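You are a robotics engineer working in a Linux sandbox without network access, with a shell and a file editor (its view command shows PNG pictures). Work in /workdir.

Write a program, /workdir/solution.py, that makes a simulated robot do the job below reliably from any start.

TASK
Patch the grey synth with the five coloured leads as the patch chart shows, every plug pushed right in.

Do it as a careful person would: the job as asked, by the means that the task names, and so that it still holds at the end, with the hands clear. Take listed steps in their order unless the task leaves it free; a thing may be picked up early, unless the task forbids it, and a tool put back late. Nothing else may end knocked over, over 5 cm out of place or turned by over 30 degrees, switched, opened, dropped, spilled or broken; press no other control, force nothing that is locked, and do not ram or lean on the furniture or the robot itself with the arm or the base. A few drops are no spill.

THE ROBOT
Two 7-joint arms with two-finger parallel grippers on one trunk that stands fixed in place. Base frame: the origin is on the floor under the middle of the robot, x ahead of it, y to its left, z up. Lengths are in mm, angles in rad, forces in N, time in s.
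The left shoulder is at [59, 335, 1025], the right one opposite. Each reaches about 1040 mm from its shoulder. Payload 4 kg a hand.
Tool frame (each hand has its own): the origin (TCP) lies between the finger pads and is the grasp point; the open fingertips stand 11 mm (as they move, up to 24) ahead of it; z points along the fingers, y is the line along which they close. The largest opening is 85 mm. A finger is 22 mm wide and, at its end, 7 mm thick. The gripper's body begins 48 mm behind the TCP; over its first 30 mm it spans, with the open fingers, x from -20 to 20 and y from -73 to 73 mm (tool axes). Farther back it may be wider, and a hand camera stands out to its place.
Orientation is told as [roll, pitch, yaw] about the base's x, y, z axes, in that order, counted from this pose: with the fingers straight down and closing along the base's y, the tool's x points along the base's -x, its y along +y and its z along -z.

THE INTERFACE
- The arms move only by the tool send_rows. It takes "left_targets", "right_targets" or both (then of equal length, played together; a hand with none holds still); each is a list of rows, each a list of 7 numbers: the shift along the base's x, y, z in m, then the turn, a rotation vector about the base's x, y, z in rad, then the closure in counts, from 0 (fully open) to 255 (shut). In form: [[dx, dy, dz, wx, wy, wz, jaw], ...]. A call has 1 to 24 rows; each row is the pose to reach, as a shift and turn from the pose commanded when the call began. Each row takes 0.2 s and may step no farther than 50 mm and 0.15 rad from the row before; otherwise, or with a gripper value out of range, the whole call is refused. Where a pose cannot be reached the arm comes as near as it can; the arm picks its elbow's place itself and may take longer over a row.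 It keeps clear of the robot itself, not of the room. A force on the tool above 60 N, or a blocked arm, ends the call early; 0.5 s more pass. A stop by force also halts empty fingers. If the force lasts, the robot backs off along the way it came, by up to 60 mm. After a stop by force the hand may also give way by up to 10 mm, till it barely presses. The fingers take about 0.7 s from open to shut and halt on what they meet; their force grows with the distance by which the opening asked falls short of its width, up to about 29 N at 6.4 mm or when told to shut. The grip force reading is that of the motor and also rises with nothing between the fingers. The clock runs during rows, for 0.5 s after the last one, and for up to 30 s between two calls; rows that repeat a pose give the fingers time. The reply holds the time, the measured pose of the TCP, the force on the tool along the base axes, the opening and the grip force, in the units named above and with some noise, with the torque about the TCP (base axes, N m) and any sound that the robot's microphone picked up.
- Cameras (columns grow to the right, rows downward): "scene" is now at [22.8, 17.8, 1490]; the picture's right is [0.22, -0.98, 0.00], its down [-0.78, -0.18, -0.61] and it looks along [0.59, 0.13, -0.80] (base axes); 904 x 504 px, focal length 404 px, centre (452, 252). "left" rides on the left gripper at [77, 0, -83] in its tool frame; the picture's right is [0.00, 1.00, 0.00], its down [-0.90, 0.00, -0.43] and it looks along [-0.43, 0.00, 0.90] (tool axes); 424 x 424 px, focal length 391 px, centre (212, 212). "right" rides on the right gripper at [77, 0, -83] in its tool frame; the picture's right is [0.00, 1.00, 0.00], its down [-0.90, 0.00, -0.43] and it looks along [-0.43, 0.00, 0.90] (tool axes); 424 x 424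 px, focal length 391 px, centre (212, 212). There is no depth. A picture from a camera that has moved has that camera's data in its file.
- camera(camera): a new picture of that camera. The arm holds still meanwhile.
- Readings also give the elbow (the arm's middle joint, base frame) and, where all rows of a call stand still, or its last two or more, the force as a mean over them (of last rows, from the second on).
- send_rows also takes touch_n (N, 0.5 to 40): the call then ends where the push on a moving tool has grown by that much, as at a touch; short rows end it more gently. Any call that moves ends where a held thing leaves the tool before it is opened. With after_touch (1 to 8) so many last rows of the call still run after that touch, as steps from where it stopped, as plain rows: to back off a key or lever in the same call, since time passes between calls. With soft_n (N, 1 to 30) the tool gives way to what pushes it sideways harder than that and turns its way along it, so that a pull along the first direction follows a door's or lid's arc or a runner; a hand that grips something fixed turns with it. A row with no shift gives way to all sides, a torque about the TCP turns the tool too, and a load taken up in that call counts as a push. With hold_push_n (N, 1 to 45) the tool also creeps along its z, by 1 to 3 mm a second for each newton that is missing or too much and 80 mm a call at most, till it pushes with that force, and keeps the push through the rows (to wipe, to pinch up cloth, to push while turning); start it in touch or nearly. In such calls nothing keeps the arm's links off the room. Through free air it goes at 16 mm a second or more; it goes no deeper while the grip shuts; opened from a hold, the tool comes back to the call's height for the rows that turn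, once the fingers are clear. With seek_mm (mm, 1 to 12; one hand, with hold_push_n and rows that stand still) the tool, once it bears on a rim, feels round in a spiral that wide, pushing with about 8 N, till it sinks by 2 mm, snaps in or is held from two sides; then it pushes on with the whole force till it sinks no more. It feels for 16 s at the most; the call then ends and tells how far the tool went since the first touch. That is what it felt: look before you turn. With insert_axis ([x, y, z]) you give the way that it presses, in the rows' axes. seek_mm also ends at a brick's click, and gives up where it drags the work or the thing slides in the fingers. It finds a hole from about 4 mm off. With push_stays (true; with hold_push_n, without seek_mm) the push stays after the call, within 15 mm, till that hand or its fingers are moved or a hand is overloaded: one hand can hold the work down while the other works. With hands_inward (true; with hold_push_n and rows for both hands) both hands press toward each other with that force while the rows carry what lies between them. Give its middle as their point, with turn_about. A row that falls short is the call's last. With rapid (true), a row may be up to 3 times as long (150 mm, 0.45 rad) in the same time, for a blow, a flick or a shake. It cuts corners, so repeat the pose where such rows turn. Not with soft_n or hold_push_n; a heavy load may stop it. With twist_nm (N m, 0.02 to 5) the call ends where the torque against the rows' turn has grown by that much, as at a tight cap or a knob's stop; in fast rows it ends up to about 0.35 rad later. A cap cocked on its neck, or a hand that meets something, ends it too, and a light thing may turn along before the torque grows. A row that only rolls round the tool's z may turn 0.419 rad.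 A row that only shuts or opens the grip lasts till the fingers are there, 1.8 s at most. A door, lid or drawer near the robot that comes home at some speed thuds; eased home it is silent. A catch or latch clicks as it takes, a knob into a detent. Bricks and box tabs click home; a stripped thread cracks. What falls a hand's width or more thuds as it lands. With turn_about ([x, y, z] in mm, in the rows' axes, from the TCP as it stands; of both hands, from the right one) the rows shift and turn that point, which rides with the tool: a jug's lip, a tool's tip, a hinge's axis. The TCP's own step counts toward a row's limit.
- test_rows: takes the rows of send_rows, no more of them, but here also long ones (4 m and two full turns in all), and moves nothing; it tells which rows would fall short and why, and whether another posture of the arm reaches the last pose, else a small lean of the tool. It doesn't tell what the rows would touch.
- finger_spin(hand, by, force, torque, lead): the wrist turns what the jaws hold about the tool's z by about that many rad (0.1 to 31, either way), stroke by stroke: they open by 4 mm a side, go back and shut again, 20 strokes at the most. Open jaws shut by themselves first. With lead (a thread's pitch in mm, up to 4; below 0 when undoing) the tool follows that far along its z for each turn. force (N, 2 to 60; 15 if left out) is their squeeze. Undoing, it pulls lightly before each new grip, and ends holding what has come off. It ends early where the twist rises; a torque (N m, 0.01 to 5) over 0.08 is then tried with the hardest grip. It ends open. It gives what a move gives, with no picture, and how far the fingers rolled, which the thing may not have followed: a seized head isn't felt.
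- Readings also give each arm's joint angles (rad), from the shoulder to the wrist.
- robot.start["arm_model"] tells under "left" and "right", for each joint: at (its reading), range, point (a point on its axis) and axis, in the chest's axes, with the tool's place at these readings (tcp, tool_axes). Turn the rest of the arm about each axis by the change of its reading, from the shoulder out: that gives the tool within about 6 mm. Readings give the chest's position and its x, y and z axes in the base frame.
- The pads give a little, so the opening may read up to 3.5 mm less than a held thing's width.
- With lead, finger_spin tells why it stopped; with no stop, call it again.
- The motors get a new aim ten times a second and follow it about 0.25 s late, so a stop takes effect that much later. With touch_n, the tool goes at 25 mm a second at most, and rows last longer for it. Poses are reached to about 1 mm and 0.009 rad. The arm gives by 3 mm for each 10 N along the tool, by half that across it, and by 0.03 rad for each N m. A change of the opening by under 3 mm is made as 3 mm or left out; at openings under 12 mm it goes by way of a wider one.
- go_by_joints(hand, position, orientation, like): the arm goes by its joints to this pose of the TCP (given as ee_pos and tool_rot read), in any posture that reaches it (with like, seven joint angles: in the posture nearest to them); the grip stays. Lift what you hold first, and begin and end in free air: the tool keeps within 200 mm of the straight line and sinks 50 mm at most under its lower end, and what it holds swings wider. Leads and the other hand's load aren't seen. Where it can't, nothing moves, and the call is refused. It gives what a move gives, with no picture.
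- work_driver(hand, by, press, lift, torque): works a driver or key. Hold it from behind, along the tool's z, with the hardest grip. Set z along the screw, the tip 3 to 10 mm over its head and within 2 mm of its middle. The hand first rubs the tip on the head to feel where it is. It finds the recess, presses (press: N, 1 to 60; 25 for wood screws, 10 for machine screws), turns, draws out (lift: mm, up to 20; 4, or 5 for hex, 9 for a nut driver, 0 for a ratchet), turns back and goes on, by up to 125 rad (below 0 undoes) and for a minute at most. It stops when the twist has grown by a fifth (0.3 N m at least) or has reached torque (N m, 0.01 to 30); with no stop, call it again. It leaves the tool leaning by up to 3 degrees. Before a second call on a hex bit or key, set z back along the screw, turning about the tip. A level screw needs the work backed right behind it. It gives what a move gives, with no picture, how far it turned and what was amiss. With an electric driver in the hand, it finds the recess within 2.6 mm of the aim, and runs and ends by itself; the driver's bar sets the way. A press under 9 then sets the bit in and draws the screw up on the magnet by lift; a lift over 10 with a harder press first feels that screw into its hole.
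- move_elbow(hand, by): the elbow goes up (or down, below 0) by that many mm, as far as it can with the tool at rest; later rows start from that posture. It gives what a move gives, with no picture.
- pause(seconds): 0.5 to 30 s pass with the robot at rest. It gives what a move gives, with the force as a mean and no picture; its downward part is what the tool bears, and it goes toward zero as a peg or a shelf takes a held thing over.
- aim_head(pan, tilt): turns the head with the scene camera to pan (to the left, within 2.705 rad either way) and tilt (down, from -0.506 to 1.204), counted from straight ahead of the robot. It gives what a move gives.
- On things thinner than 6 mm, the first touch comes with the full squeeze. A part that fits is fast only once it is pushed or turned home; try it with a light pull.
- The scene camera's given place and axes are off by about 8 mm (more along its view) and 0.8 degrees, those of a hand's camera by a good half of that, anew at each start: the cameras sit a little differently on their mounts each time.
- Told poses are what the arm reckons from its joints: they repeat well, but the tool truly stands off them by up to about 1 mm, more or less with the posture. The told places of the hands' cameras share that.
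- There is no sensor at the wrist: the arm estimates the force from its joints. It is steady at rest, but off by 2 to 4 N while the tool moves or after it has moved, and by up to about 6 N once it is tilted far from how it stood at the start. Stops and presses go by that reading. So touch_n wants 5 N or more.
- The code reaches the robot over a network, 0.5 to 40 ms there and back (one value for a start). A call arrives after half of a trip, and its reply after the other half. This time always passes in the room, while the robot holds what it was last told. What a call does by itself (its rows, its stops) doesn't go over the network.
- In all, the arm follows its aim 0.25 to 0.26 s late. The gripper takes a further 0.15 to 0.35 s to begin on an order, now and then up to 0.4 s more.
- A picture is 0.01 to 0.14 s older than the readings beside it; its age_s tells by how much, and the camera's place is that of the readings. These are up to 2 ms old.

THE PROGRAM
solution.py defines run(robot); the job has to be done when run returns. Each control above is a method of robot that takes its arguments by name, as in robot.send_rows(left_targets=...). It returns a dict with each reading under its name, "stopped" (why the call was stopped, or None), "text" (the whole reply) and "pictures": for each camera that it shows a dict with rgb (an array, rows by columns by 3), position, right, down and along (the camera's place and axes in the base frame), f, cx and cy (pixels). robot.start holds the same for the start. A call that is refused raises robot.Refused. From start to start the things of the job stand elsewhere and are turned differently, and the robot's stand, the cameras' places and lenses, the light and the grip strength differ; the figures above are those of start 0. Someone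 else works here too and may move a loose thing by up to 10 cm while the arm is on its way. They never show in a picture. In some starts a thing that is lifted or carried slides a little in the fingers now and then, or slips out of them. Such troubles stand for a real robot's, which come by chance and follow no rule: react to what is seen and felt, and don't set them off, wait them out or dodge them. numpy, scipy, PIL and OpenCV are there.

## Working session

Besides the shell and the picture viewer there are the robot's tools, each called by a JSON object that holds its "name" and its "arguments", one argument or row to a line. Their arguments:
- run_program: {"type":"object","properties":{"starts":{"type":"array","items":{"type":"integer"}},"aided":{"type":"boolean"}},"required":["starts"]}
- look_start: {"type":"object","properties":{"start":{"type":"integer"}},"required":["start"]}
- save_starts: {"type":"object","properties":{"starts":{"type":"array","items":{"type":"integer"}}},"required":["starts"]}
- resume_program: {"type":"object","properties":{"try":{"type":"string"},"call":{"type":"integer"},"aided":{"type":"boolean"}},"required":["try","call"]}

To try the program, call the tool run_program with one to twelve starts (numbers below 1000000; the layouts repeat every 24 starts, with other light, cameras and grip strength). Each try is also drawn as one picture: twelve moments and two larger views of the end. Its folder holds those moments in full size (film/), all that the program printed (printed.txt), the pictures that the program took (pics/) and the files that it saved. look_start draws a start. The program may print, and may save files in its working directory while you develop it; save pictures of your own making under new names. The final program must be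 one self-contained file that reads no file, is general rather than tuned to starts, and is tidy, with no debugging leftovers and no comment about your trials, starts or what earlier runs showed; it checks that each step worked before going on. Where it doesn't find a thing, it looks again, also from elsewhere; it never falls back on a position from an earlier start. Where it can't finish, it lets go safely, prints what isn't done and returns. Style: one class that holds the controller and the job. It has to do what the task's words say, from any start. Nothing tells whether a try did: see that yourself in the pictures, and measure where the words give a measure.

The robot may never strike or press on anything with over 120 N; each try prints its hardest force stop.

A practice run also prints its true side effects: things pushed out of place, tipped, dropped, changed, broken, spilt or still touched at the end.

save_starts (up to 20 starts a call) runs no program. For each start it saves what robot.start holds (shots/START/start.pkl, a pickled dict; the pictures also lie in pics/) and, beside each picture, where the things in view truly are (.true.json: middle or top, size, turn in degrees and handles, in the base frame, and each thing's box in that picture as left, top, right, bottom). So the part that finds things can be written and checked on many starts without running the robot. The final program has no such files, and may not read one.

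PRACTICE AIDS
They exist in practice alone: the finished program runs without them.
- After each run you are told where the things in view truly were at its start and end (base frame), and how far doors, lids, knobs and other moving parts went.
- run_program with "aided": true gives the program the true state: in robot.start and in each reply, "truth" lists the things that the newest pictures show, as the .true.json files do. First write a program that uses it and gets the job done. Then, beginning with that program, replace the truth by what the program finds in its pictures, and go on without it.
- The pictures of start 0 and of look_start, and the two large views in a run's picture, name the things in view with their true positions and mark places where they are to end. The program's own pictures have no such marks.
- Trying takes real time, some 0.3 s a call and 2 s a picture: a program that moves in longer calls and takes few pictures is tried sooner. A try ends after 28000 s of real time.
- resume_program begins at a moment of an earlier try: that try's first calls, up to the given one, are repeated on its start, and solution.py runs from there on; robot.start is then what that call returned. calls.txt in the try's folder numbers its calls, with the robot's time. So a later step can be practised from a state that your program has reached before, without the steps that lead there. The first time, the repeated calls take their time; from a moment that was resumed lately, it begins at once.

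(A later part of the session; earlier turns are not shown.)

View /workdir/v/m0.png

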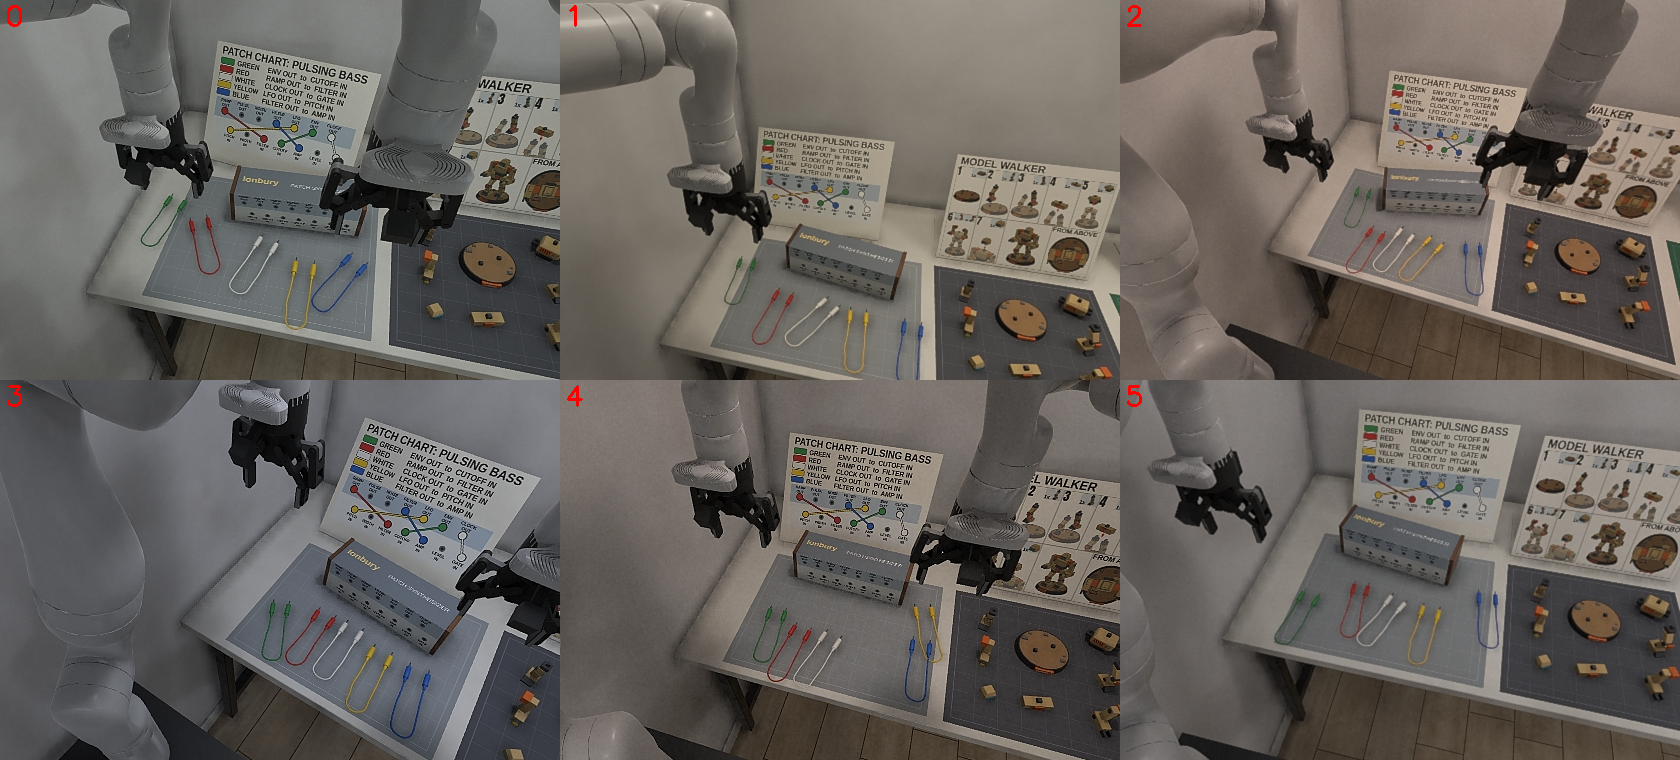

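View /workdir/v/m1.png

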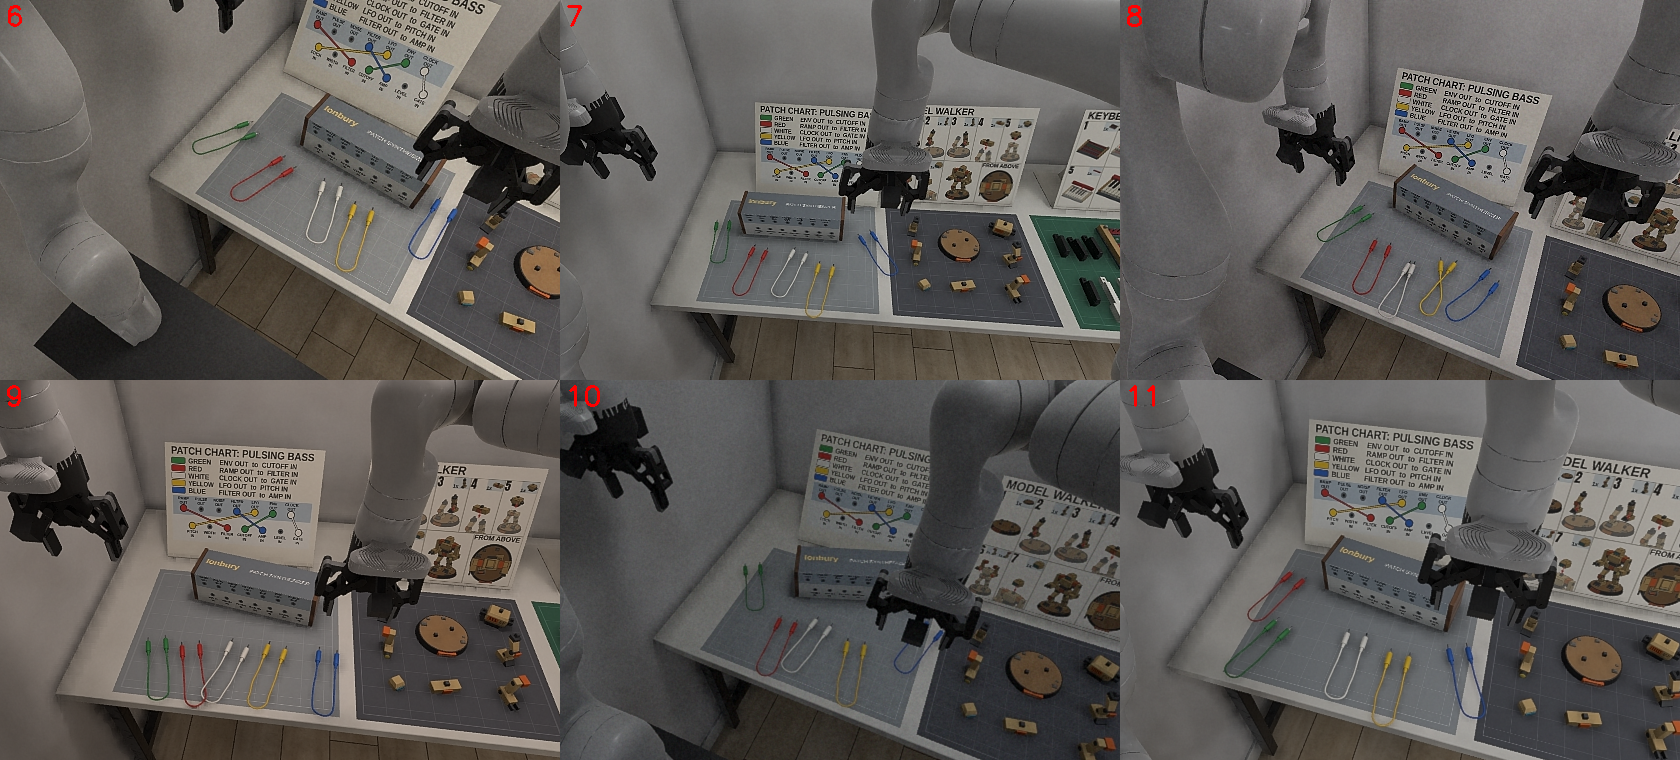

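View /workdir/v/m2.png

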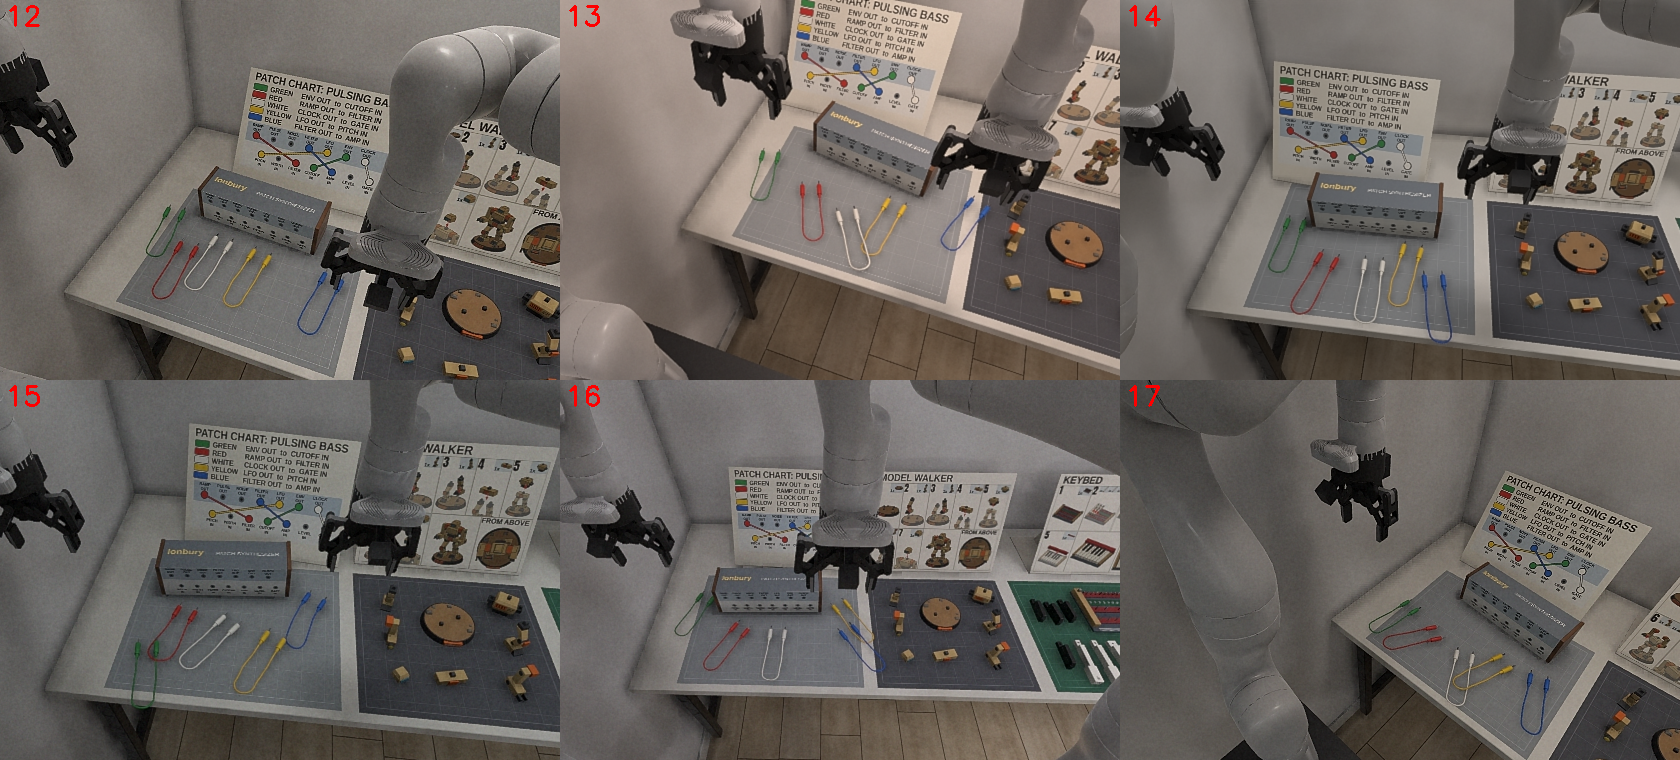

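View /workdir/v/m3.png

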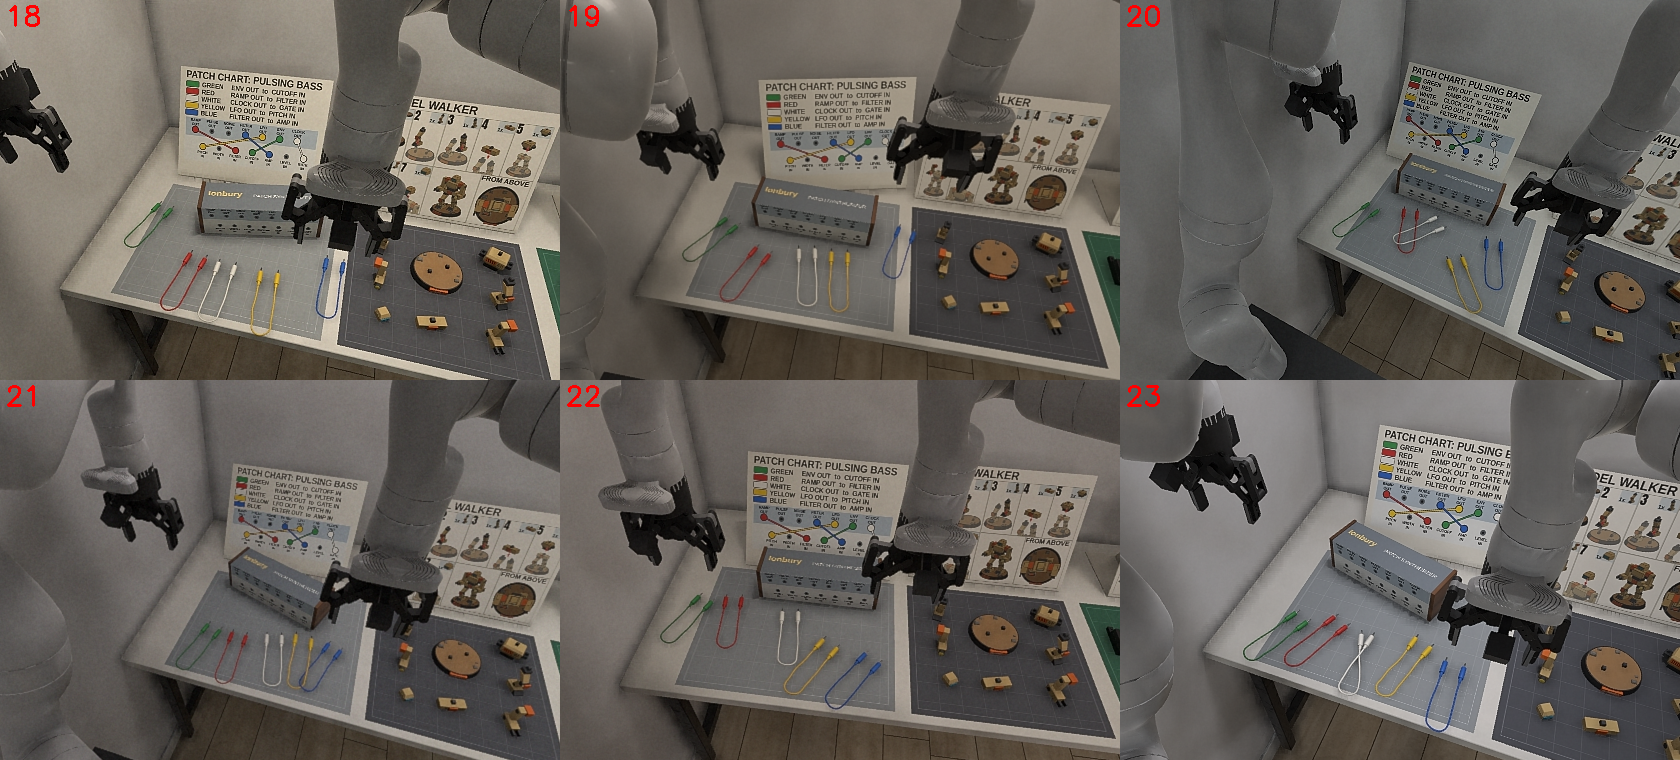

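```bash
cd /workdir; cat > base.py <<'E'
import numpy as np, cv2, pickle
from scipy.spatial.transform import Rotation as Rot
R0 = np.diag([-1.0, 1.0, -1.0])
def rpy2R(r): return Rot.from_euler('xyz', r).as_matrix() @ R0
def R2rpy(R): return Rot.from_matrix(R @ R0.T).as_euler('xyz')
def hand_R(yaw, tilt):
    """camera on top/far side; fingers lean toward heading yaw by tilt"""
    return (Rot.from_euler('z', yaw) * Rot.from_euler('y', -tilt) * Rot.from_euler('z', np.pi)).as_matrix() @ R0
class Base:
    def __init__(s, robot):
        s.r = robot; s.last = robot.start; s.cmd = {}; s.jaw = {'left': 0, 'right': 0}
        for h in ('left', 'right'): s.sync(h)
    def pose(s, h): return np.array(s.last[h + '_ee_pos'], float), rpy2R(s.last[h + '_tool_rot'])
    def sync(s, h): s.cmd[h] = s.pose(h)
    def rows(s, h, p, R, step=40., astep=0.13, jaw=None, n=None):
        p0, Ra = s.cmd[h]
        d = np.asarray(p, float) - p0; w = Rot.from_matrix(R @ Ra.T).as_rotvec()
        n = n or max(1, int(np.ceil(max(np.linalg.norm(d) / step, np.linalg.norm(w) / astep))))
        return d, w, n
    def move(s, h, p, R=None, jaw=None, step=40., astep=0.13, hold=0, **kw):
        if R is None: R = s.cmd[h][1]
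        if jaw is not None: s.jaw[h] = jaw
        d, w, n = s.rows(h, p, R, step, astep)
        done = 0
        while done < n:
            k = min(24 - hold, n - done)
            rows = [list(d / 1000 * (i + 1) / n) + list(w * (i + 1) / n) + [s.jaw[h]] for i in range(k)]
            rows += [rows[-1]] * hold
            s.last = s.r.send_rows(**{h + '_targets': rows}, **kw)
            p0, Ra = s.cmd[h]
            s.cmd[h] = (p0 + d * k / n, Rot.from_rotvec(w * k / n).as_matrix() @ Ra)
            done += k
            if s.last['stopped']:
                s.sync(h); break
        return s.last
    def cam(s, c):
        s.last = s.r.camera(camera=c)
        return s.last['pictures'][c]
E
cat > exp.py <<'E'
def run(robot):
    b = Base(robot)
    print(robot.start.keys())
    print(robot.start.get('truth'))
    r = b.move('right', [380, -330, 1100])
    print(r['text']); print(r.keys(), list(r.get('pictures', {})))
    r = robot.aim_head(pan=0.1, tilt=0.85); print(r['text']); print(list(r.get('pictures', {})))
    b.cam('scene')
    # flip left hand
    p, R = b.cmd['left']
    for sgn in (1, -1):
        t = robot.test_rows(left_targets=[[0,0,0,0,0,sgn*1.5,0],[0,0,0,0,0,sgn*3.1,0]])
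        print(t['text'])
    r = b.move('left', p, Rot.from_euler('z', 1.6).as_matrix() @ R); print(r['text'])
    r = b.move('left', p, hand_R(0, 0)); print(r['text'])
    for pos, tilt in (([560, 150, 900], 45), ([600, 150, 830], 60), ([600, 75, 830], 75), ([600, 0, 830], 75),([560, 75, 810], 80), ([640, 75, 950], 90), ([580, 130, 800], 45)):
        r = b.move('left', pos, hand_R(0, np.radians(tilt))); print(r['text'])
        b.cam('left'); 
        if tilt in (45,): b.cam('scene')
    print(b.last.get('truth'))
E
cat base.py exp.py > solution.py
```

```text
(no output)
```

{"name": "run_program", "arguments": {
  "starts": [0],
  "aided": true
}}

```text
start 0: the program ran to its end; ended at 23 s after 23 calls; force stops 0; side effects: none; picture: runs/003_start0/film.png
truly, at the start (base frame, mm): green patch lead middle [604.0, 402.0, 733.0]; green plug middle [698.0, 408.0, 736.0], turned -99.0 degrees; green plug middle [692.0, 366.0, 736.0], turned -99.0 degrees; red patch lead middle [557.0, 262.0, 733.0]; red plug middle [629.0, 322.0, 736.0], turned -63.0 degrees; red plug middle [648.0, 284.0, 736.0], turned -63.0 degrees; white patch lead middle [522.0, 154.0, 733.0]; white plug middle [616.0, 149.0, 736.0], turned -105.0 degrees; white plug middle [605.0, 109.0, 736.0], turned -105.0 degrees; yellow patch lead middle [470.0, 30.0, 733.0]; yellow plug middle [562.0, 52.0, 736.0], turned -90.0 degrees; yellow plug middle [562.0, 10.0, 736.0], turned -90.0 degrees; blue patch lead middle [518.0, -37.0, 733.0]; blue plug middle [609.0, -62.0, 736.0], turned -119.0 degrees; blue plug middle [589.0, -99.0, 736.0], turned -119.0 degrees; patch synth middle [726.0, 75.0, 780.0], turned -87.0 degrees
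truly, at the end (base frame, mm): green patch lead middle [604.0, 402.0, 733.0]; green plug middle [698.0, 408.0, 736.0], turned -99.0 degrees; green plug middle [692.0, 366.0, 736.0], turned -99.0 degrees; red patch lead middle [557.0, 262.0, 733.0]; white patch lead middle [522.0, 154.0, 733.0]; white plug middle [616.0, 149.0, 736.0], turned -105.0 degrees; white plug middle [605.0, 109.0, 736.0], turned -105.0 degrees; yellow patch lead middle [470.0, 30.0, 733.0]; blue patch lead middle [518.0, -37.0, 733.0]; blue plug middle [609.0, -62.0, 736.0], turned -119.0 degrees; blue plug middle [589.0, -99.0, 736.0], turned -119.0 degrees; patch synth middle [726.0, 75.0, 780.0], turned -87.0 degrees; patch chart middle [942.0, 151.0, 863.0], turned -100.0 degrees; lamp arm middle [609.0, -237.0, 759.0], turned -100.0 degrees; model hip block middle [515.0, -360.0, 742.0], turned -78.0 degrees; model head middle [511.0, -255.0, 740.0], turned -60.0 degrees

head pan, tilt: [0.099, 0.85]
[{'name': 'green patch lead', 'centre': [604.0, 402.0, 733.0], 'corners': [[552.0, 394.0, 732.0], [667.0, 370.0, 736.0], [673.0, 412.0, 736.0], [559.0, 428.0, 732.0]], 'top_z': 736.0}, {'name': 'green plug', 'centre': [698.0, 408.0, 736.0], 'size': [12.0, 12.0, 54.0], 'yaw': -99.0, 'tilt': 90, 'foot_top_z': [730.0, 742.0]}, {'name': 'green plug', 'centre': [692.0, 366.0, 736.0], 'size': [12.0, 12.0, 54.0], 'yaw': -99.0, 'tilt': 90, 'foot_top_z': [730.0, 742.0]}, {'name': 'red patch lead', 'centre': [557.0, 262.0, 733.0], 'corners': [[504.0, 253.0, 732.0], [517.0, 224.0, 732.0], [626.0, 273.0, 736.0], [607.0, 311.0, 736.0]], 'top_z': 736.0}, {'name': 'white patch lead', 'centre': [522.0, 154.0, 733.0], 'corners': [[469.0, 153.0, 732.0], [581.0, 115.0, 736.0], [592.0, 156.0, 736.0], [480.0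, 185.0, 732.0]], 'top_z': 736.0}, {'name': 'white plug', 'centre': [616.0, 149.0, 736.0], 'size': [12.0, 12.0, 54.0], 'yaw': -105.0, 'tilt': 90, 'foot_top_z': [730.0, 742.0]}, {'name': 'white plug', 'centre': [605.0, 109.0, 736.0], 'size': [12.0, 12.0, 54.0], 'yaw': -105.0, 'tilt': 90, 'foot_top_z': [730.0, 742.0]}, {'name': 'yellow patch lead', 'centre': [470.0, 30.0, 733.0], 'corners': [[415.0, 43.0, 732.0], [417.0, 13.0, 732.0], [537.0, 10.0, 736.0], [537.0, 52.0, 736.0]], 'top_z': 736.0}, {'name': 'yellow plug', 'centre': [562.0, 52.0, 736.0], 'size': [12.0, 12.0, 54.0], 'yaw': -90.0, 'tilt': 90, 'foot_top_z': [730.0, 742.0]}, {'name': 'yellow plug', 'centre': [562.0, 10.0, 736.0], 'size': [12.0, 12.0, 54.0], 'yaw': -90.0, 'tilt': 90, 'foot_top_z': [730.0, 742.0]}, {'name': 'blue patch lead', 'centre': [518.0, -37.0, 733.0], 'corners': [[463.0, -26.0, 732.0], [567.0, -87.0, 736.0], [587.0, -50.0, 736.0], [481.0, 0.0, 732.0]], 'top_z': 736.0}, {'name': 'blue plug', 'centre': [609.0, -62.0, 736.0], 'size': [12.0, 12.0, 54.0], 'yaw': -119.0, 'tilt': 90, 'foot_top_z': [730.0, 742.0]}, {'name': 'blue plug', 'centre': [589.0, -99.0, 736.0], 'size': [12.0, 12.0, 54.0], 'yaw': -119.0, 'tilt': 90, 'foot_top_z': [730.0, 742.0]}, {'name': 'patch synth', 'centre': [726.0, 75.0, 780.0], 'size': [316.0, 99.0, 100.0], 'yaw': -87.0, 'tilt': 0, 'foot_top_z': [730.0, 830.0]}, {'name': 'patch chart', 'centre': [942.0, 151.0, 863.0], 'size': [420.0, 193.0, 265.0], 'yaw': -100.0, 'tilt': 0, 'foot_top_z': [730.0, 995.0]}, {'name': 'lamp arm', 'centre': [609.0, -237.0, 759.0], 'size': [34.0, 50.0, 58.0], 'yaw': -100.0, 'tilt': 0, 'foot_top_z': [730.0, 788.0]}]
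```

```bash
cd /workdir; ls runs/003_start0 runs/003_start0/pics; cat runs/003_start0/calls.txt; grep -v '^\[{' runs/003_start0/printed.txt | head -90 | cut -c1-300
```

```text
runs/003_start0:
calls.txt
film
film.png
pics
printed.txt
solution.py

runs/003_start0/pics:
000_left.json
000_left.png
000_right.json
000_right.png
000_scene.json
000_scene.png
004_scene.json
004_scene.png
011_left.json
011_left.png
012_scene.json
012_scene.png
014_left.json
014_left.png
016_left.json
016_left.png
018_left.json
018_left.png
020_left.json
020_left.png
023_left.json
023_left.png
025_left.json
025_left.png
026_scene.json
026_scene.png
1 4.8 s send_rows
2 5.9 s aim_head
3 5.9 s camera
4 6.0 s test_rows
5 6.0 s test_rows
6 9.2 s send_rows
7 12.1 s send_rows
8 14.3 s send_rows
9 14.3 s camera
10 14.3 s camera
11 15.5 s send_rows
12 15.6 s camera
13 16.7 s send_rows
14 16.8 s camera
15 17.7 s send_rows
16 17.7 s camera
17 18.9 s send_rows
18 18.9 s camera
19 20.6 s send_rows
20 20.7 s camera
21 22.6 s send_rows
22 22.6 s camera
23 22.7 s camera
dict_keys(['stopped', 'text', 'time_s', 'left_ee_pos', 'left_tool_rot', 'left_wrist_force', 'left_torque', 'left_grip_width', 'left_gripper_force', 'left_joint angles', 'left_elbow', 'right_ee_pos', 'right_tool_rot', 'right_wrist_force', 'right_torque', 'right_grip_width', 'right_gripper_force', 'ri
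time_s: 4.8
left_ee_pos: [472.4, 268.2, 1031.1]
left_tool_rot: [0.0, 0.0, 0.0]
left_wrist_force: [-0.2, -0.4, -0.1]
left_torque: [0.13, -0.02, 0.0]
left_grip_width: 85.3
left_gripper_force: 0.0
left_joint angles: [-0.138, 0.304, -0.382, 1.569, 0.117, 1.29, 2.88]
left_elbow: [182.0, 352.9, 1427.1]
right_ee_pos: [379.7, -330.6, 1099.8]
right_tool_rot: [0.002, 0.0, 0.0]
right_wrist_force: [-0.7, 0.3, -0.4]
right_torque: [-0.08, -0.02, -0.07]
right_grip_width: 85.3
right_gripper_force: 0.1
right_joint angles: [-1.155, 0.524, -1.785, 1.642, 0.51, 1.613, 2.505]
right_elbow: [130.8, -523.1, 1392.1]
right joints allow a turn about the tool's z of: [6.109, -1.047]
chest position: [0.1, -0.0, 1024.8]
chest axes: [[1.0, -0.0001, 0.0], [0.0001, 1.0, 0.0], [0.0, 0.0, 1.0]]
head pan, tilt: [0.222, 0.92]
dict_keys(['stopped', 'text', 'time_s', 'left_ee_pos', 'left_tool_rot', 'left_wrist_force', 'left_torque', 'left_grip_width', 'left_gripper_force', 'left_joint angles', 'left_elbow', 'right_ee_pos', 'right_tool_rot', 'right_wrist_force', 'right_torque', 'right_grip_width', 'right_gripper_force', 'ri
time_s: 5.9
left_ee_pos: [472.4, 268.3, 1031.1]
left_tool_rot: [0.0, -0.002, 0.0]
left_wrist_force: [-0.3, -0.4, 0.0]
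left_torque: [0.12, 0.0, -0.03]
left_grip_width: 85.3
left_gripper_force: 0.0
left_joint angles: [-0.138, 0.304, -0.382, 1.569, 0.117, 1.29, 2.88]
left_elbow: [182.0, 352.9, 1427.1]
right_ee_pos: [379.8, -330.2, 1099.9]
right_tool_rot: [0.0, 0.0, 0.0]
right_wrist_force: [-0.9, 0.3, -0.3]
right_torque: [-0.09, -0.03, -0.06]
right_grip_width: 85.3
right_gripper_force: 0.0
right_joint angles: [-1.152, 0.522, -1.784, 1.642, 0.51, 1.614, 2.505]
right_elbow: [131.1, -522.1, 1393.1]
chest position: [0.1, -0.0, 1024.8]
chest axes: [[1.0, 0.0, 0.0], [0.0, 1.0, 0.0], [0.0, 0.0, 1.0]]
head pan, tilt: [0.099, 0.85]
[]
every row is in reach
left hand would fall short: row 1, 2 (row 1: joint 6, 7 at its end (1 is at the shoulder); short by 2.0 mm and 0.314 rad; another posture of the arm reaches the last pose)
time_s: 9.2
left_ee_pos: [472.3, 268.2, 1031.1]
left_tool_rot: [0.002, 0.0, 1.601]
left_wrist_force: [-0.5, 2.6, -1.3]
left_torque: [-0.38, -0.3, -0.13]
left_grip_width: 85.3
left_gripper_force: 0.1
left_joint angles: [0.061, 0.284, -0.113, 1.574, 0.033, 1.288, 1.365]
left_elbow: [177.1, 327.9, 1429.0]
right_ee_pos: [379.8, -330.1, 1099.9]
right_tool_rot: [0.0, 0.0, 0.0]
right_wrist_force: [-0.2, 0.0, -0.2]
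right_torque: [-0.05, 0.13, -0.06]
right_grip_width: 85.3
right_gripper_force: 0.0
right_joint angles: [-1.152, 0.522, -1.784, 1.642, 0.51, 1.614, 2.505]
right_elbow: [131.1, -522.1, 1393.1]
left joints allow a turn about the tool's z of: [2.618, -4.712]
chest position: [0.1, -0.0, 1024.8]
chest axes: [[1.0, 0.0, 0.0], [0.0, 1.0, 0.0], [0.0, 0.0, 1.0]]
head pan, tilt: [0.099, 0.85]
time_s: 12.1
left_ee_pos: [472.6, 268.4, 1031.2]
left_tool_rot: [0.0, 0.0, 3.141]
left_wrist_force: [-0.6, 0.9, -1.4]
left_torque: [-0.19, -0.22, 0.16]
left_grip_width: 85.3
left_gripper_force: 0.1
left_joint angles: [0.246, 0.278, 0.133, 1.581, -0.037, 1.286, -0.106]
left_elbow: [174.1, 307.1, 1429.1]
right_ee_pos: [379.8, -330.1, 1099.9]
right_tool_rot: [0.0, 0.0, 0.0]
right_wrist_force: [0.1, 1.0, -1.2]
right_torque: [-0.07, 0.07, 0.0]
right_grip_width: 85.3
right_gripper_force: 0.0
right_joint angles: [-1.152, 0.522, -1.784, 1.642, 0.51, 1.614, 2.505]
right_elbow: [131.1, -522.1, 1393.1]
left joints allow a turn about the tool's z of: [3.316, -3.142]
chest position: [0.1, -0.0, 1024.8]
chest axes: [[1.0, 0.0, 0.0], [0.0, 1.0, 0.0], [0.0, 0.0, 1.0]]
head pan, tilt: [0.099, 0.85]
time_s: 14.3
left_ee_pos: [560.0, 150.2, 899.7]
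```

View /workdir/runs/003_start0/film.png

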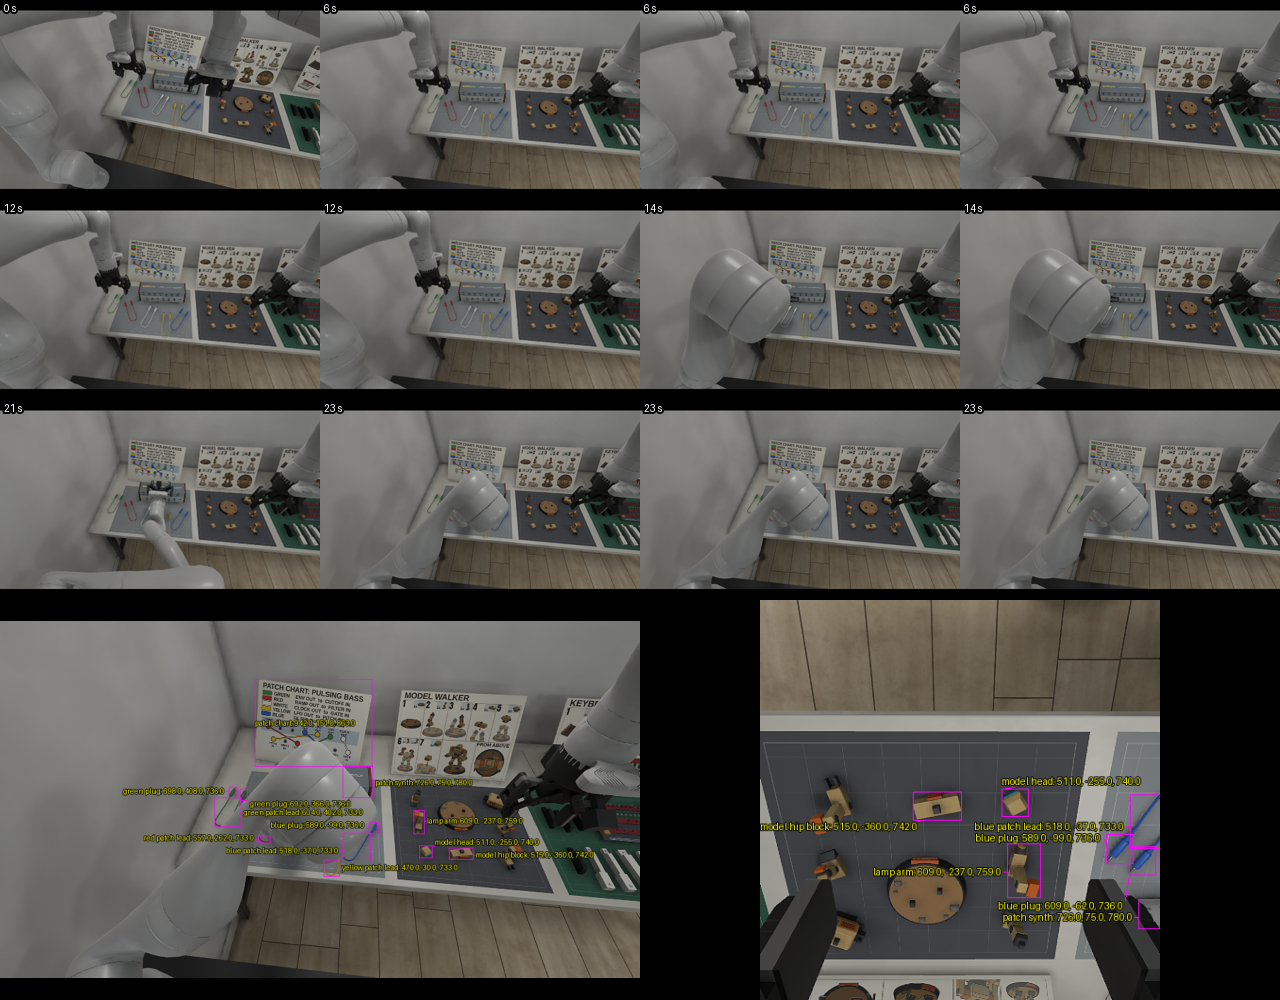

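```bash
cd /workdir; cat > mo.py <<'E'
import sys, cv2, numpy as np, os
# usage: mo.py out cols scale files...
out, cols, sc = sys.argv[1], int(sys.argv[2]), float(sys.argv[3])
ims=[]
for f in sys.argv[4:]:
    im=cv2.imread(f); im=cv2.resize(im,None,fx=sc,fy=sc,interpolation=cv2.INTER_CUBIC if sc>1 else cv2.INTER_AREA)
    cv2.putText(im,os.path.basename(f)[:-4],(4,14),0,0.5,(0,255,255),1); ims.append(im)
H=max(i.shape[0] for i in ims); W=max(i.shape[1] for i in ims)
rows=(len(ims)+cols-1)//cols
m=np.zeros((rows*H,cols*W,3),np.uint8)
for k,i in enumerate(ims): m[k//cols*H:k//cols*H+i.shape[0],k%cols*W:k%cols*W+i.shape[1]]=i
cv2.imwrite(out,m)
E
python3 mo.py v/a.png 3 1.4 runs/003_start0/pics/0{11,14,16,20,23,25}_left.png; grep -E "left_ee|left_tool|left_joint|left_elbow|left_wrist|time_s" runs/003_start0/printed.txt | grep -v dict_keys | tail -42
```

```text
time_s: 14.3
left_ee_pos: [560.0, 150.2, 899.7]
left_tool_rot: [0.002, 0.781, -3.14]
left_wrist_force: [-0.5, 1.1, 0.2]
left_joint angles: [1.21, 0.611, 0.904, 2.22, 0.358, -0.208, -0.956]
left_elbow: [153.9, 103.0, 1367.0]
time_s: 15.5
left_ee_pos: [600.2, 150.2, 830.7]
left_tool_rot: [0.002, 1.046, -3.138]
left_wrist_force: [1.4, 1.4, 0.8]
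left_joint angles: [1.189, 1.065, 0.867, 2.278, -0.096, -0.747, -0.876]
left_elbow: [204.9, -11.0, 1225.1]
time_s: 16.7
left_ee_pos: [599.7, 75.5, 830.3]
left_tool_rot: [0.016, 1.302, -3.126]
left_wrist_force: [0.5, 1.2, 1.5]
left_joint angles: [1.471, 1.363, 0.932, 2.152, -0.567, -0.707, -0.883]
left_elbow: [109.0, -80.0, 1106.0]
time_s: 17.7
left_ee_pos: [600.0, -0.5, 830.1]
left_tool_rot: [0.003, 1.313, -3.138]
left_wrist_force: [1.0, 0.8, 0.4]
left_joint angles: [1.609, 1.422, 1.026, 1.965, -0.77, -0.426, -0.738]
left_elbow: [52.1, -87.0, 1081.0]
time_s: 18.9
left_ee_pos: [559.9, 75.1, 810.2]
left_tool_rot: [-0.021, 1.394, 3.121]
left_wrist_force: [1.0, 0.9, 0.2]
left_joint angles: [1.621, 1.543, 0.916, 2.185, -0.78, -0.714, -0.935]
left_elbow: [46.8, -90.9, 1030.9]
time_s: 20.6
left_ee_pos: [639.9, 75.3, 950.3]
left_tool_rot: [0.105, 1.566, -3.035]
left_wrist_force: [0.7, 2.2, 0.5]
left_joint angles: [1.494, 1.381, 1.14, 2.121, -0.635, -0.737, -0.848]
left_elbow: [101.1, -81.9, 1099.0]
time_s: 22.6
left_ee_pos: [580.4, 129.2, 800.0]
left_tool_rot: [0.002, 0.787, -3.142]
left_wrist_force: [0.0, 0.9, 1.2]
left_joint angles: [1.093, 0.899, 0.731, 2.171, 0.093, -0.417, -0.862]
left_elbow: [219.0, 38.8, 1284.0]
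```

View /workdir/v/a.png

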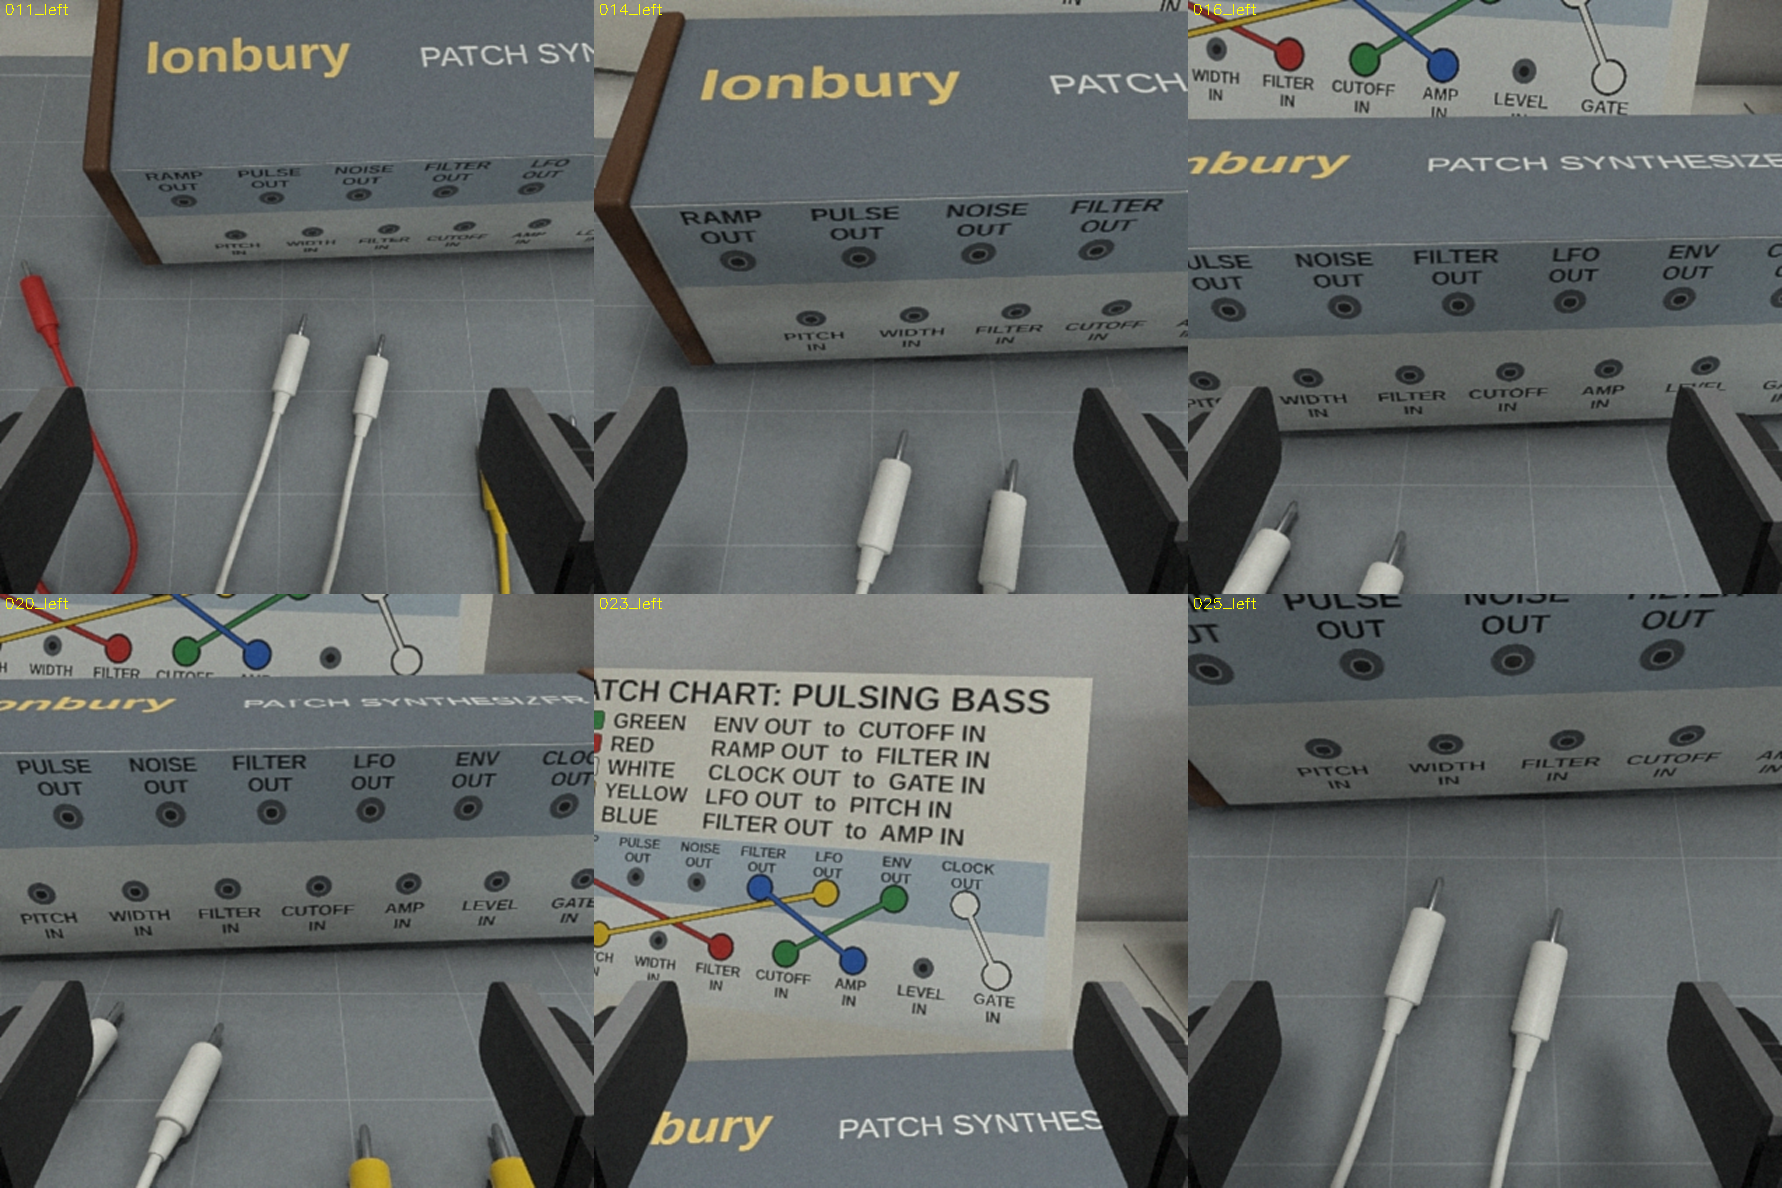

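```bash
cd /workdir; python3 - <<'E'
import cv2, numpy as np
a=cv2.imread('runs/003_start0/pics/025_left.png'); b=cv2.imread('runs/003_start0/pics/016_left.png')
c1=cv2.resize(a[20:140,90:290],None,fx=5,fy=5,interpolation=cv2.INTER_CUBIC)
c2=cv2.resize(a[190:340,120:290],None,fx=4,fy=4,interpolation=cv2.INTER_CUBIC)
cv2.imwrite('v/a.png',np.hstack([c1,c2]))
E
```

```text
(no output)
```

View /workdir/v/a.png

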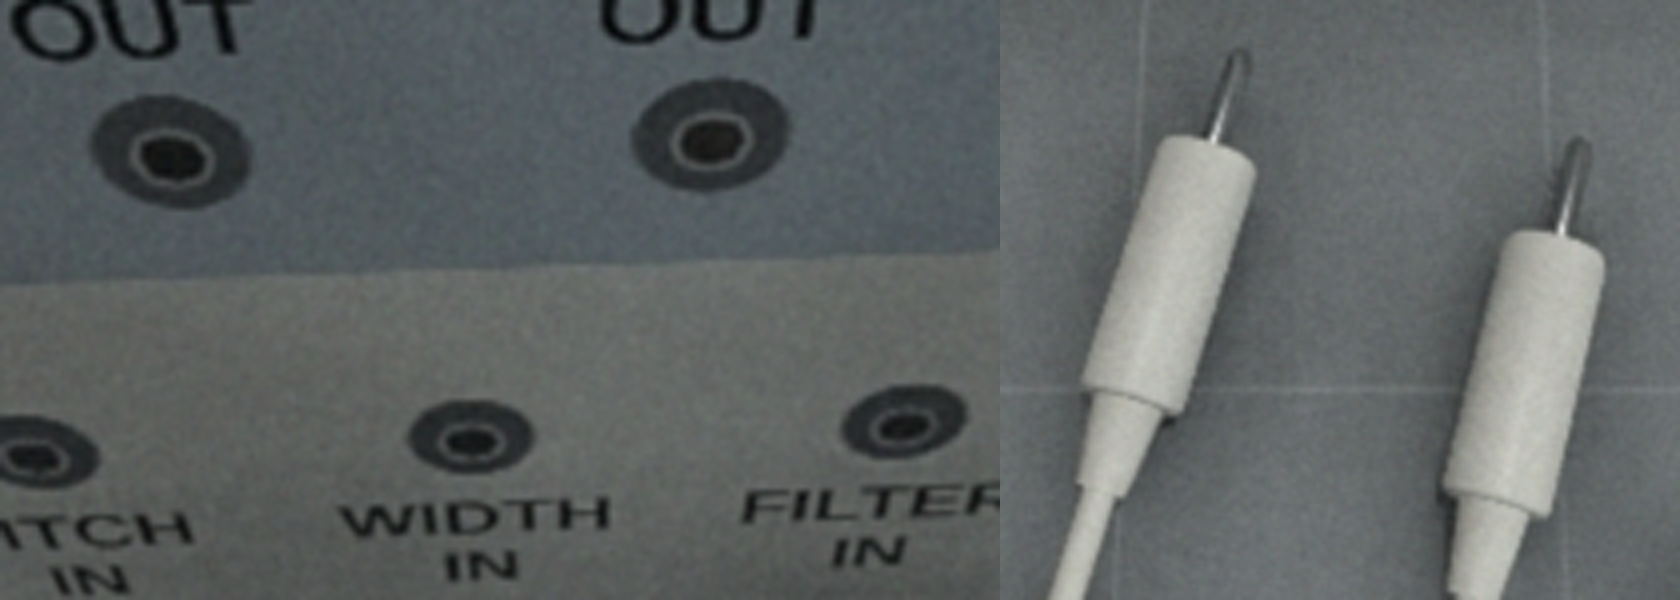

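```bash
cd /workdir; cat > ba0.py <<'E'
import cv2, numpy as np, json, glob
from scipy.optimize import least_squares
from scipy.spatial.transform import Rotation as Rot
def load(f):
    j=json.load(open(f[:-4]+'.json')); j={k:np.array(v) for k,v in j.items()}; j['rgb']=cv2.imread(f)[...,::-1]; return j
def proj(c,P):
    d=P-c['position']; z=d@c['along']
    return np.stack([c['cx']+c['f']*(d@c['right'])/z, c['cy']+c['f']*(d@c['down'])/z],-1)
cams=[load(f'runs/003_start0/pics/{n:03d}_left.png') for n in (11,14,16,18,20,25)]
yaw=np.radians(3); n=np.array([np.cos(yaw),np.sin(yaw),0]); u=np.array([np.sin(yaw),-np.cos(yaw),0]); O=np.array([726,75,730.])-n*48
S=4
U,V=np.meshgrid(np.arange(-170,170,1/S),np.arange(110,-10,-1/S))
P=O+U[...,None]*u+V[...,None]*np.array([0,0,1.])
out=[]
for c in cams:
    p=proj(c,P).astype(np.float32); out.append(cv2.remap(c['rgb'],p[...,0],p[...,1],cv2.INTER_CUBIC))
cv2.imwrite('v/a.png',cv2.resize(np.vstack([np.hstack(out[0:2]),np.hstack(out[2:4]),np.hstack(out[4:6])])[...,::-1],None,fx=.6,fy=.6,interpolation=cv2.INTER_AREA))
np.save('v/rect.npy',np.array(out))
E
python3 ba0.py
```

```text
(no output)
```

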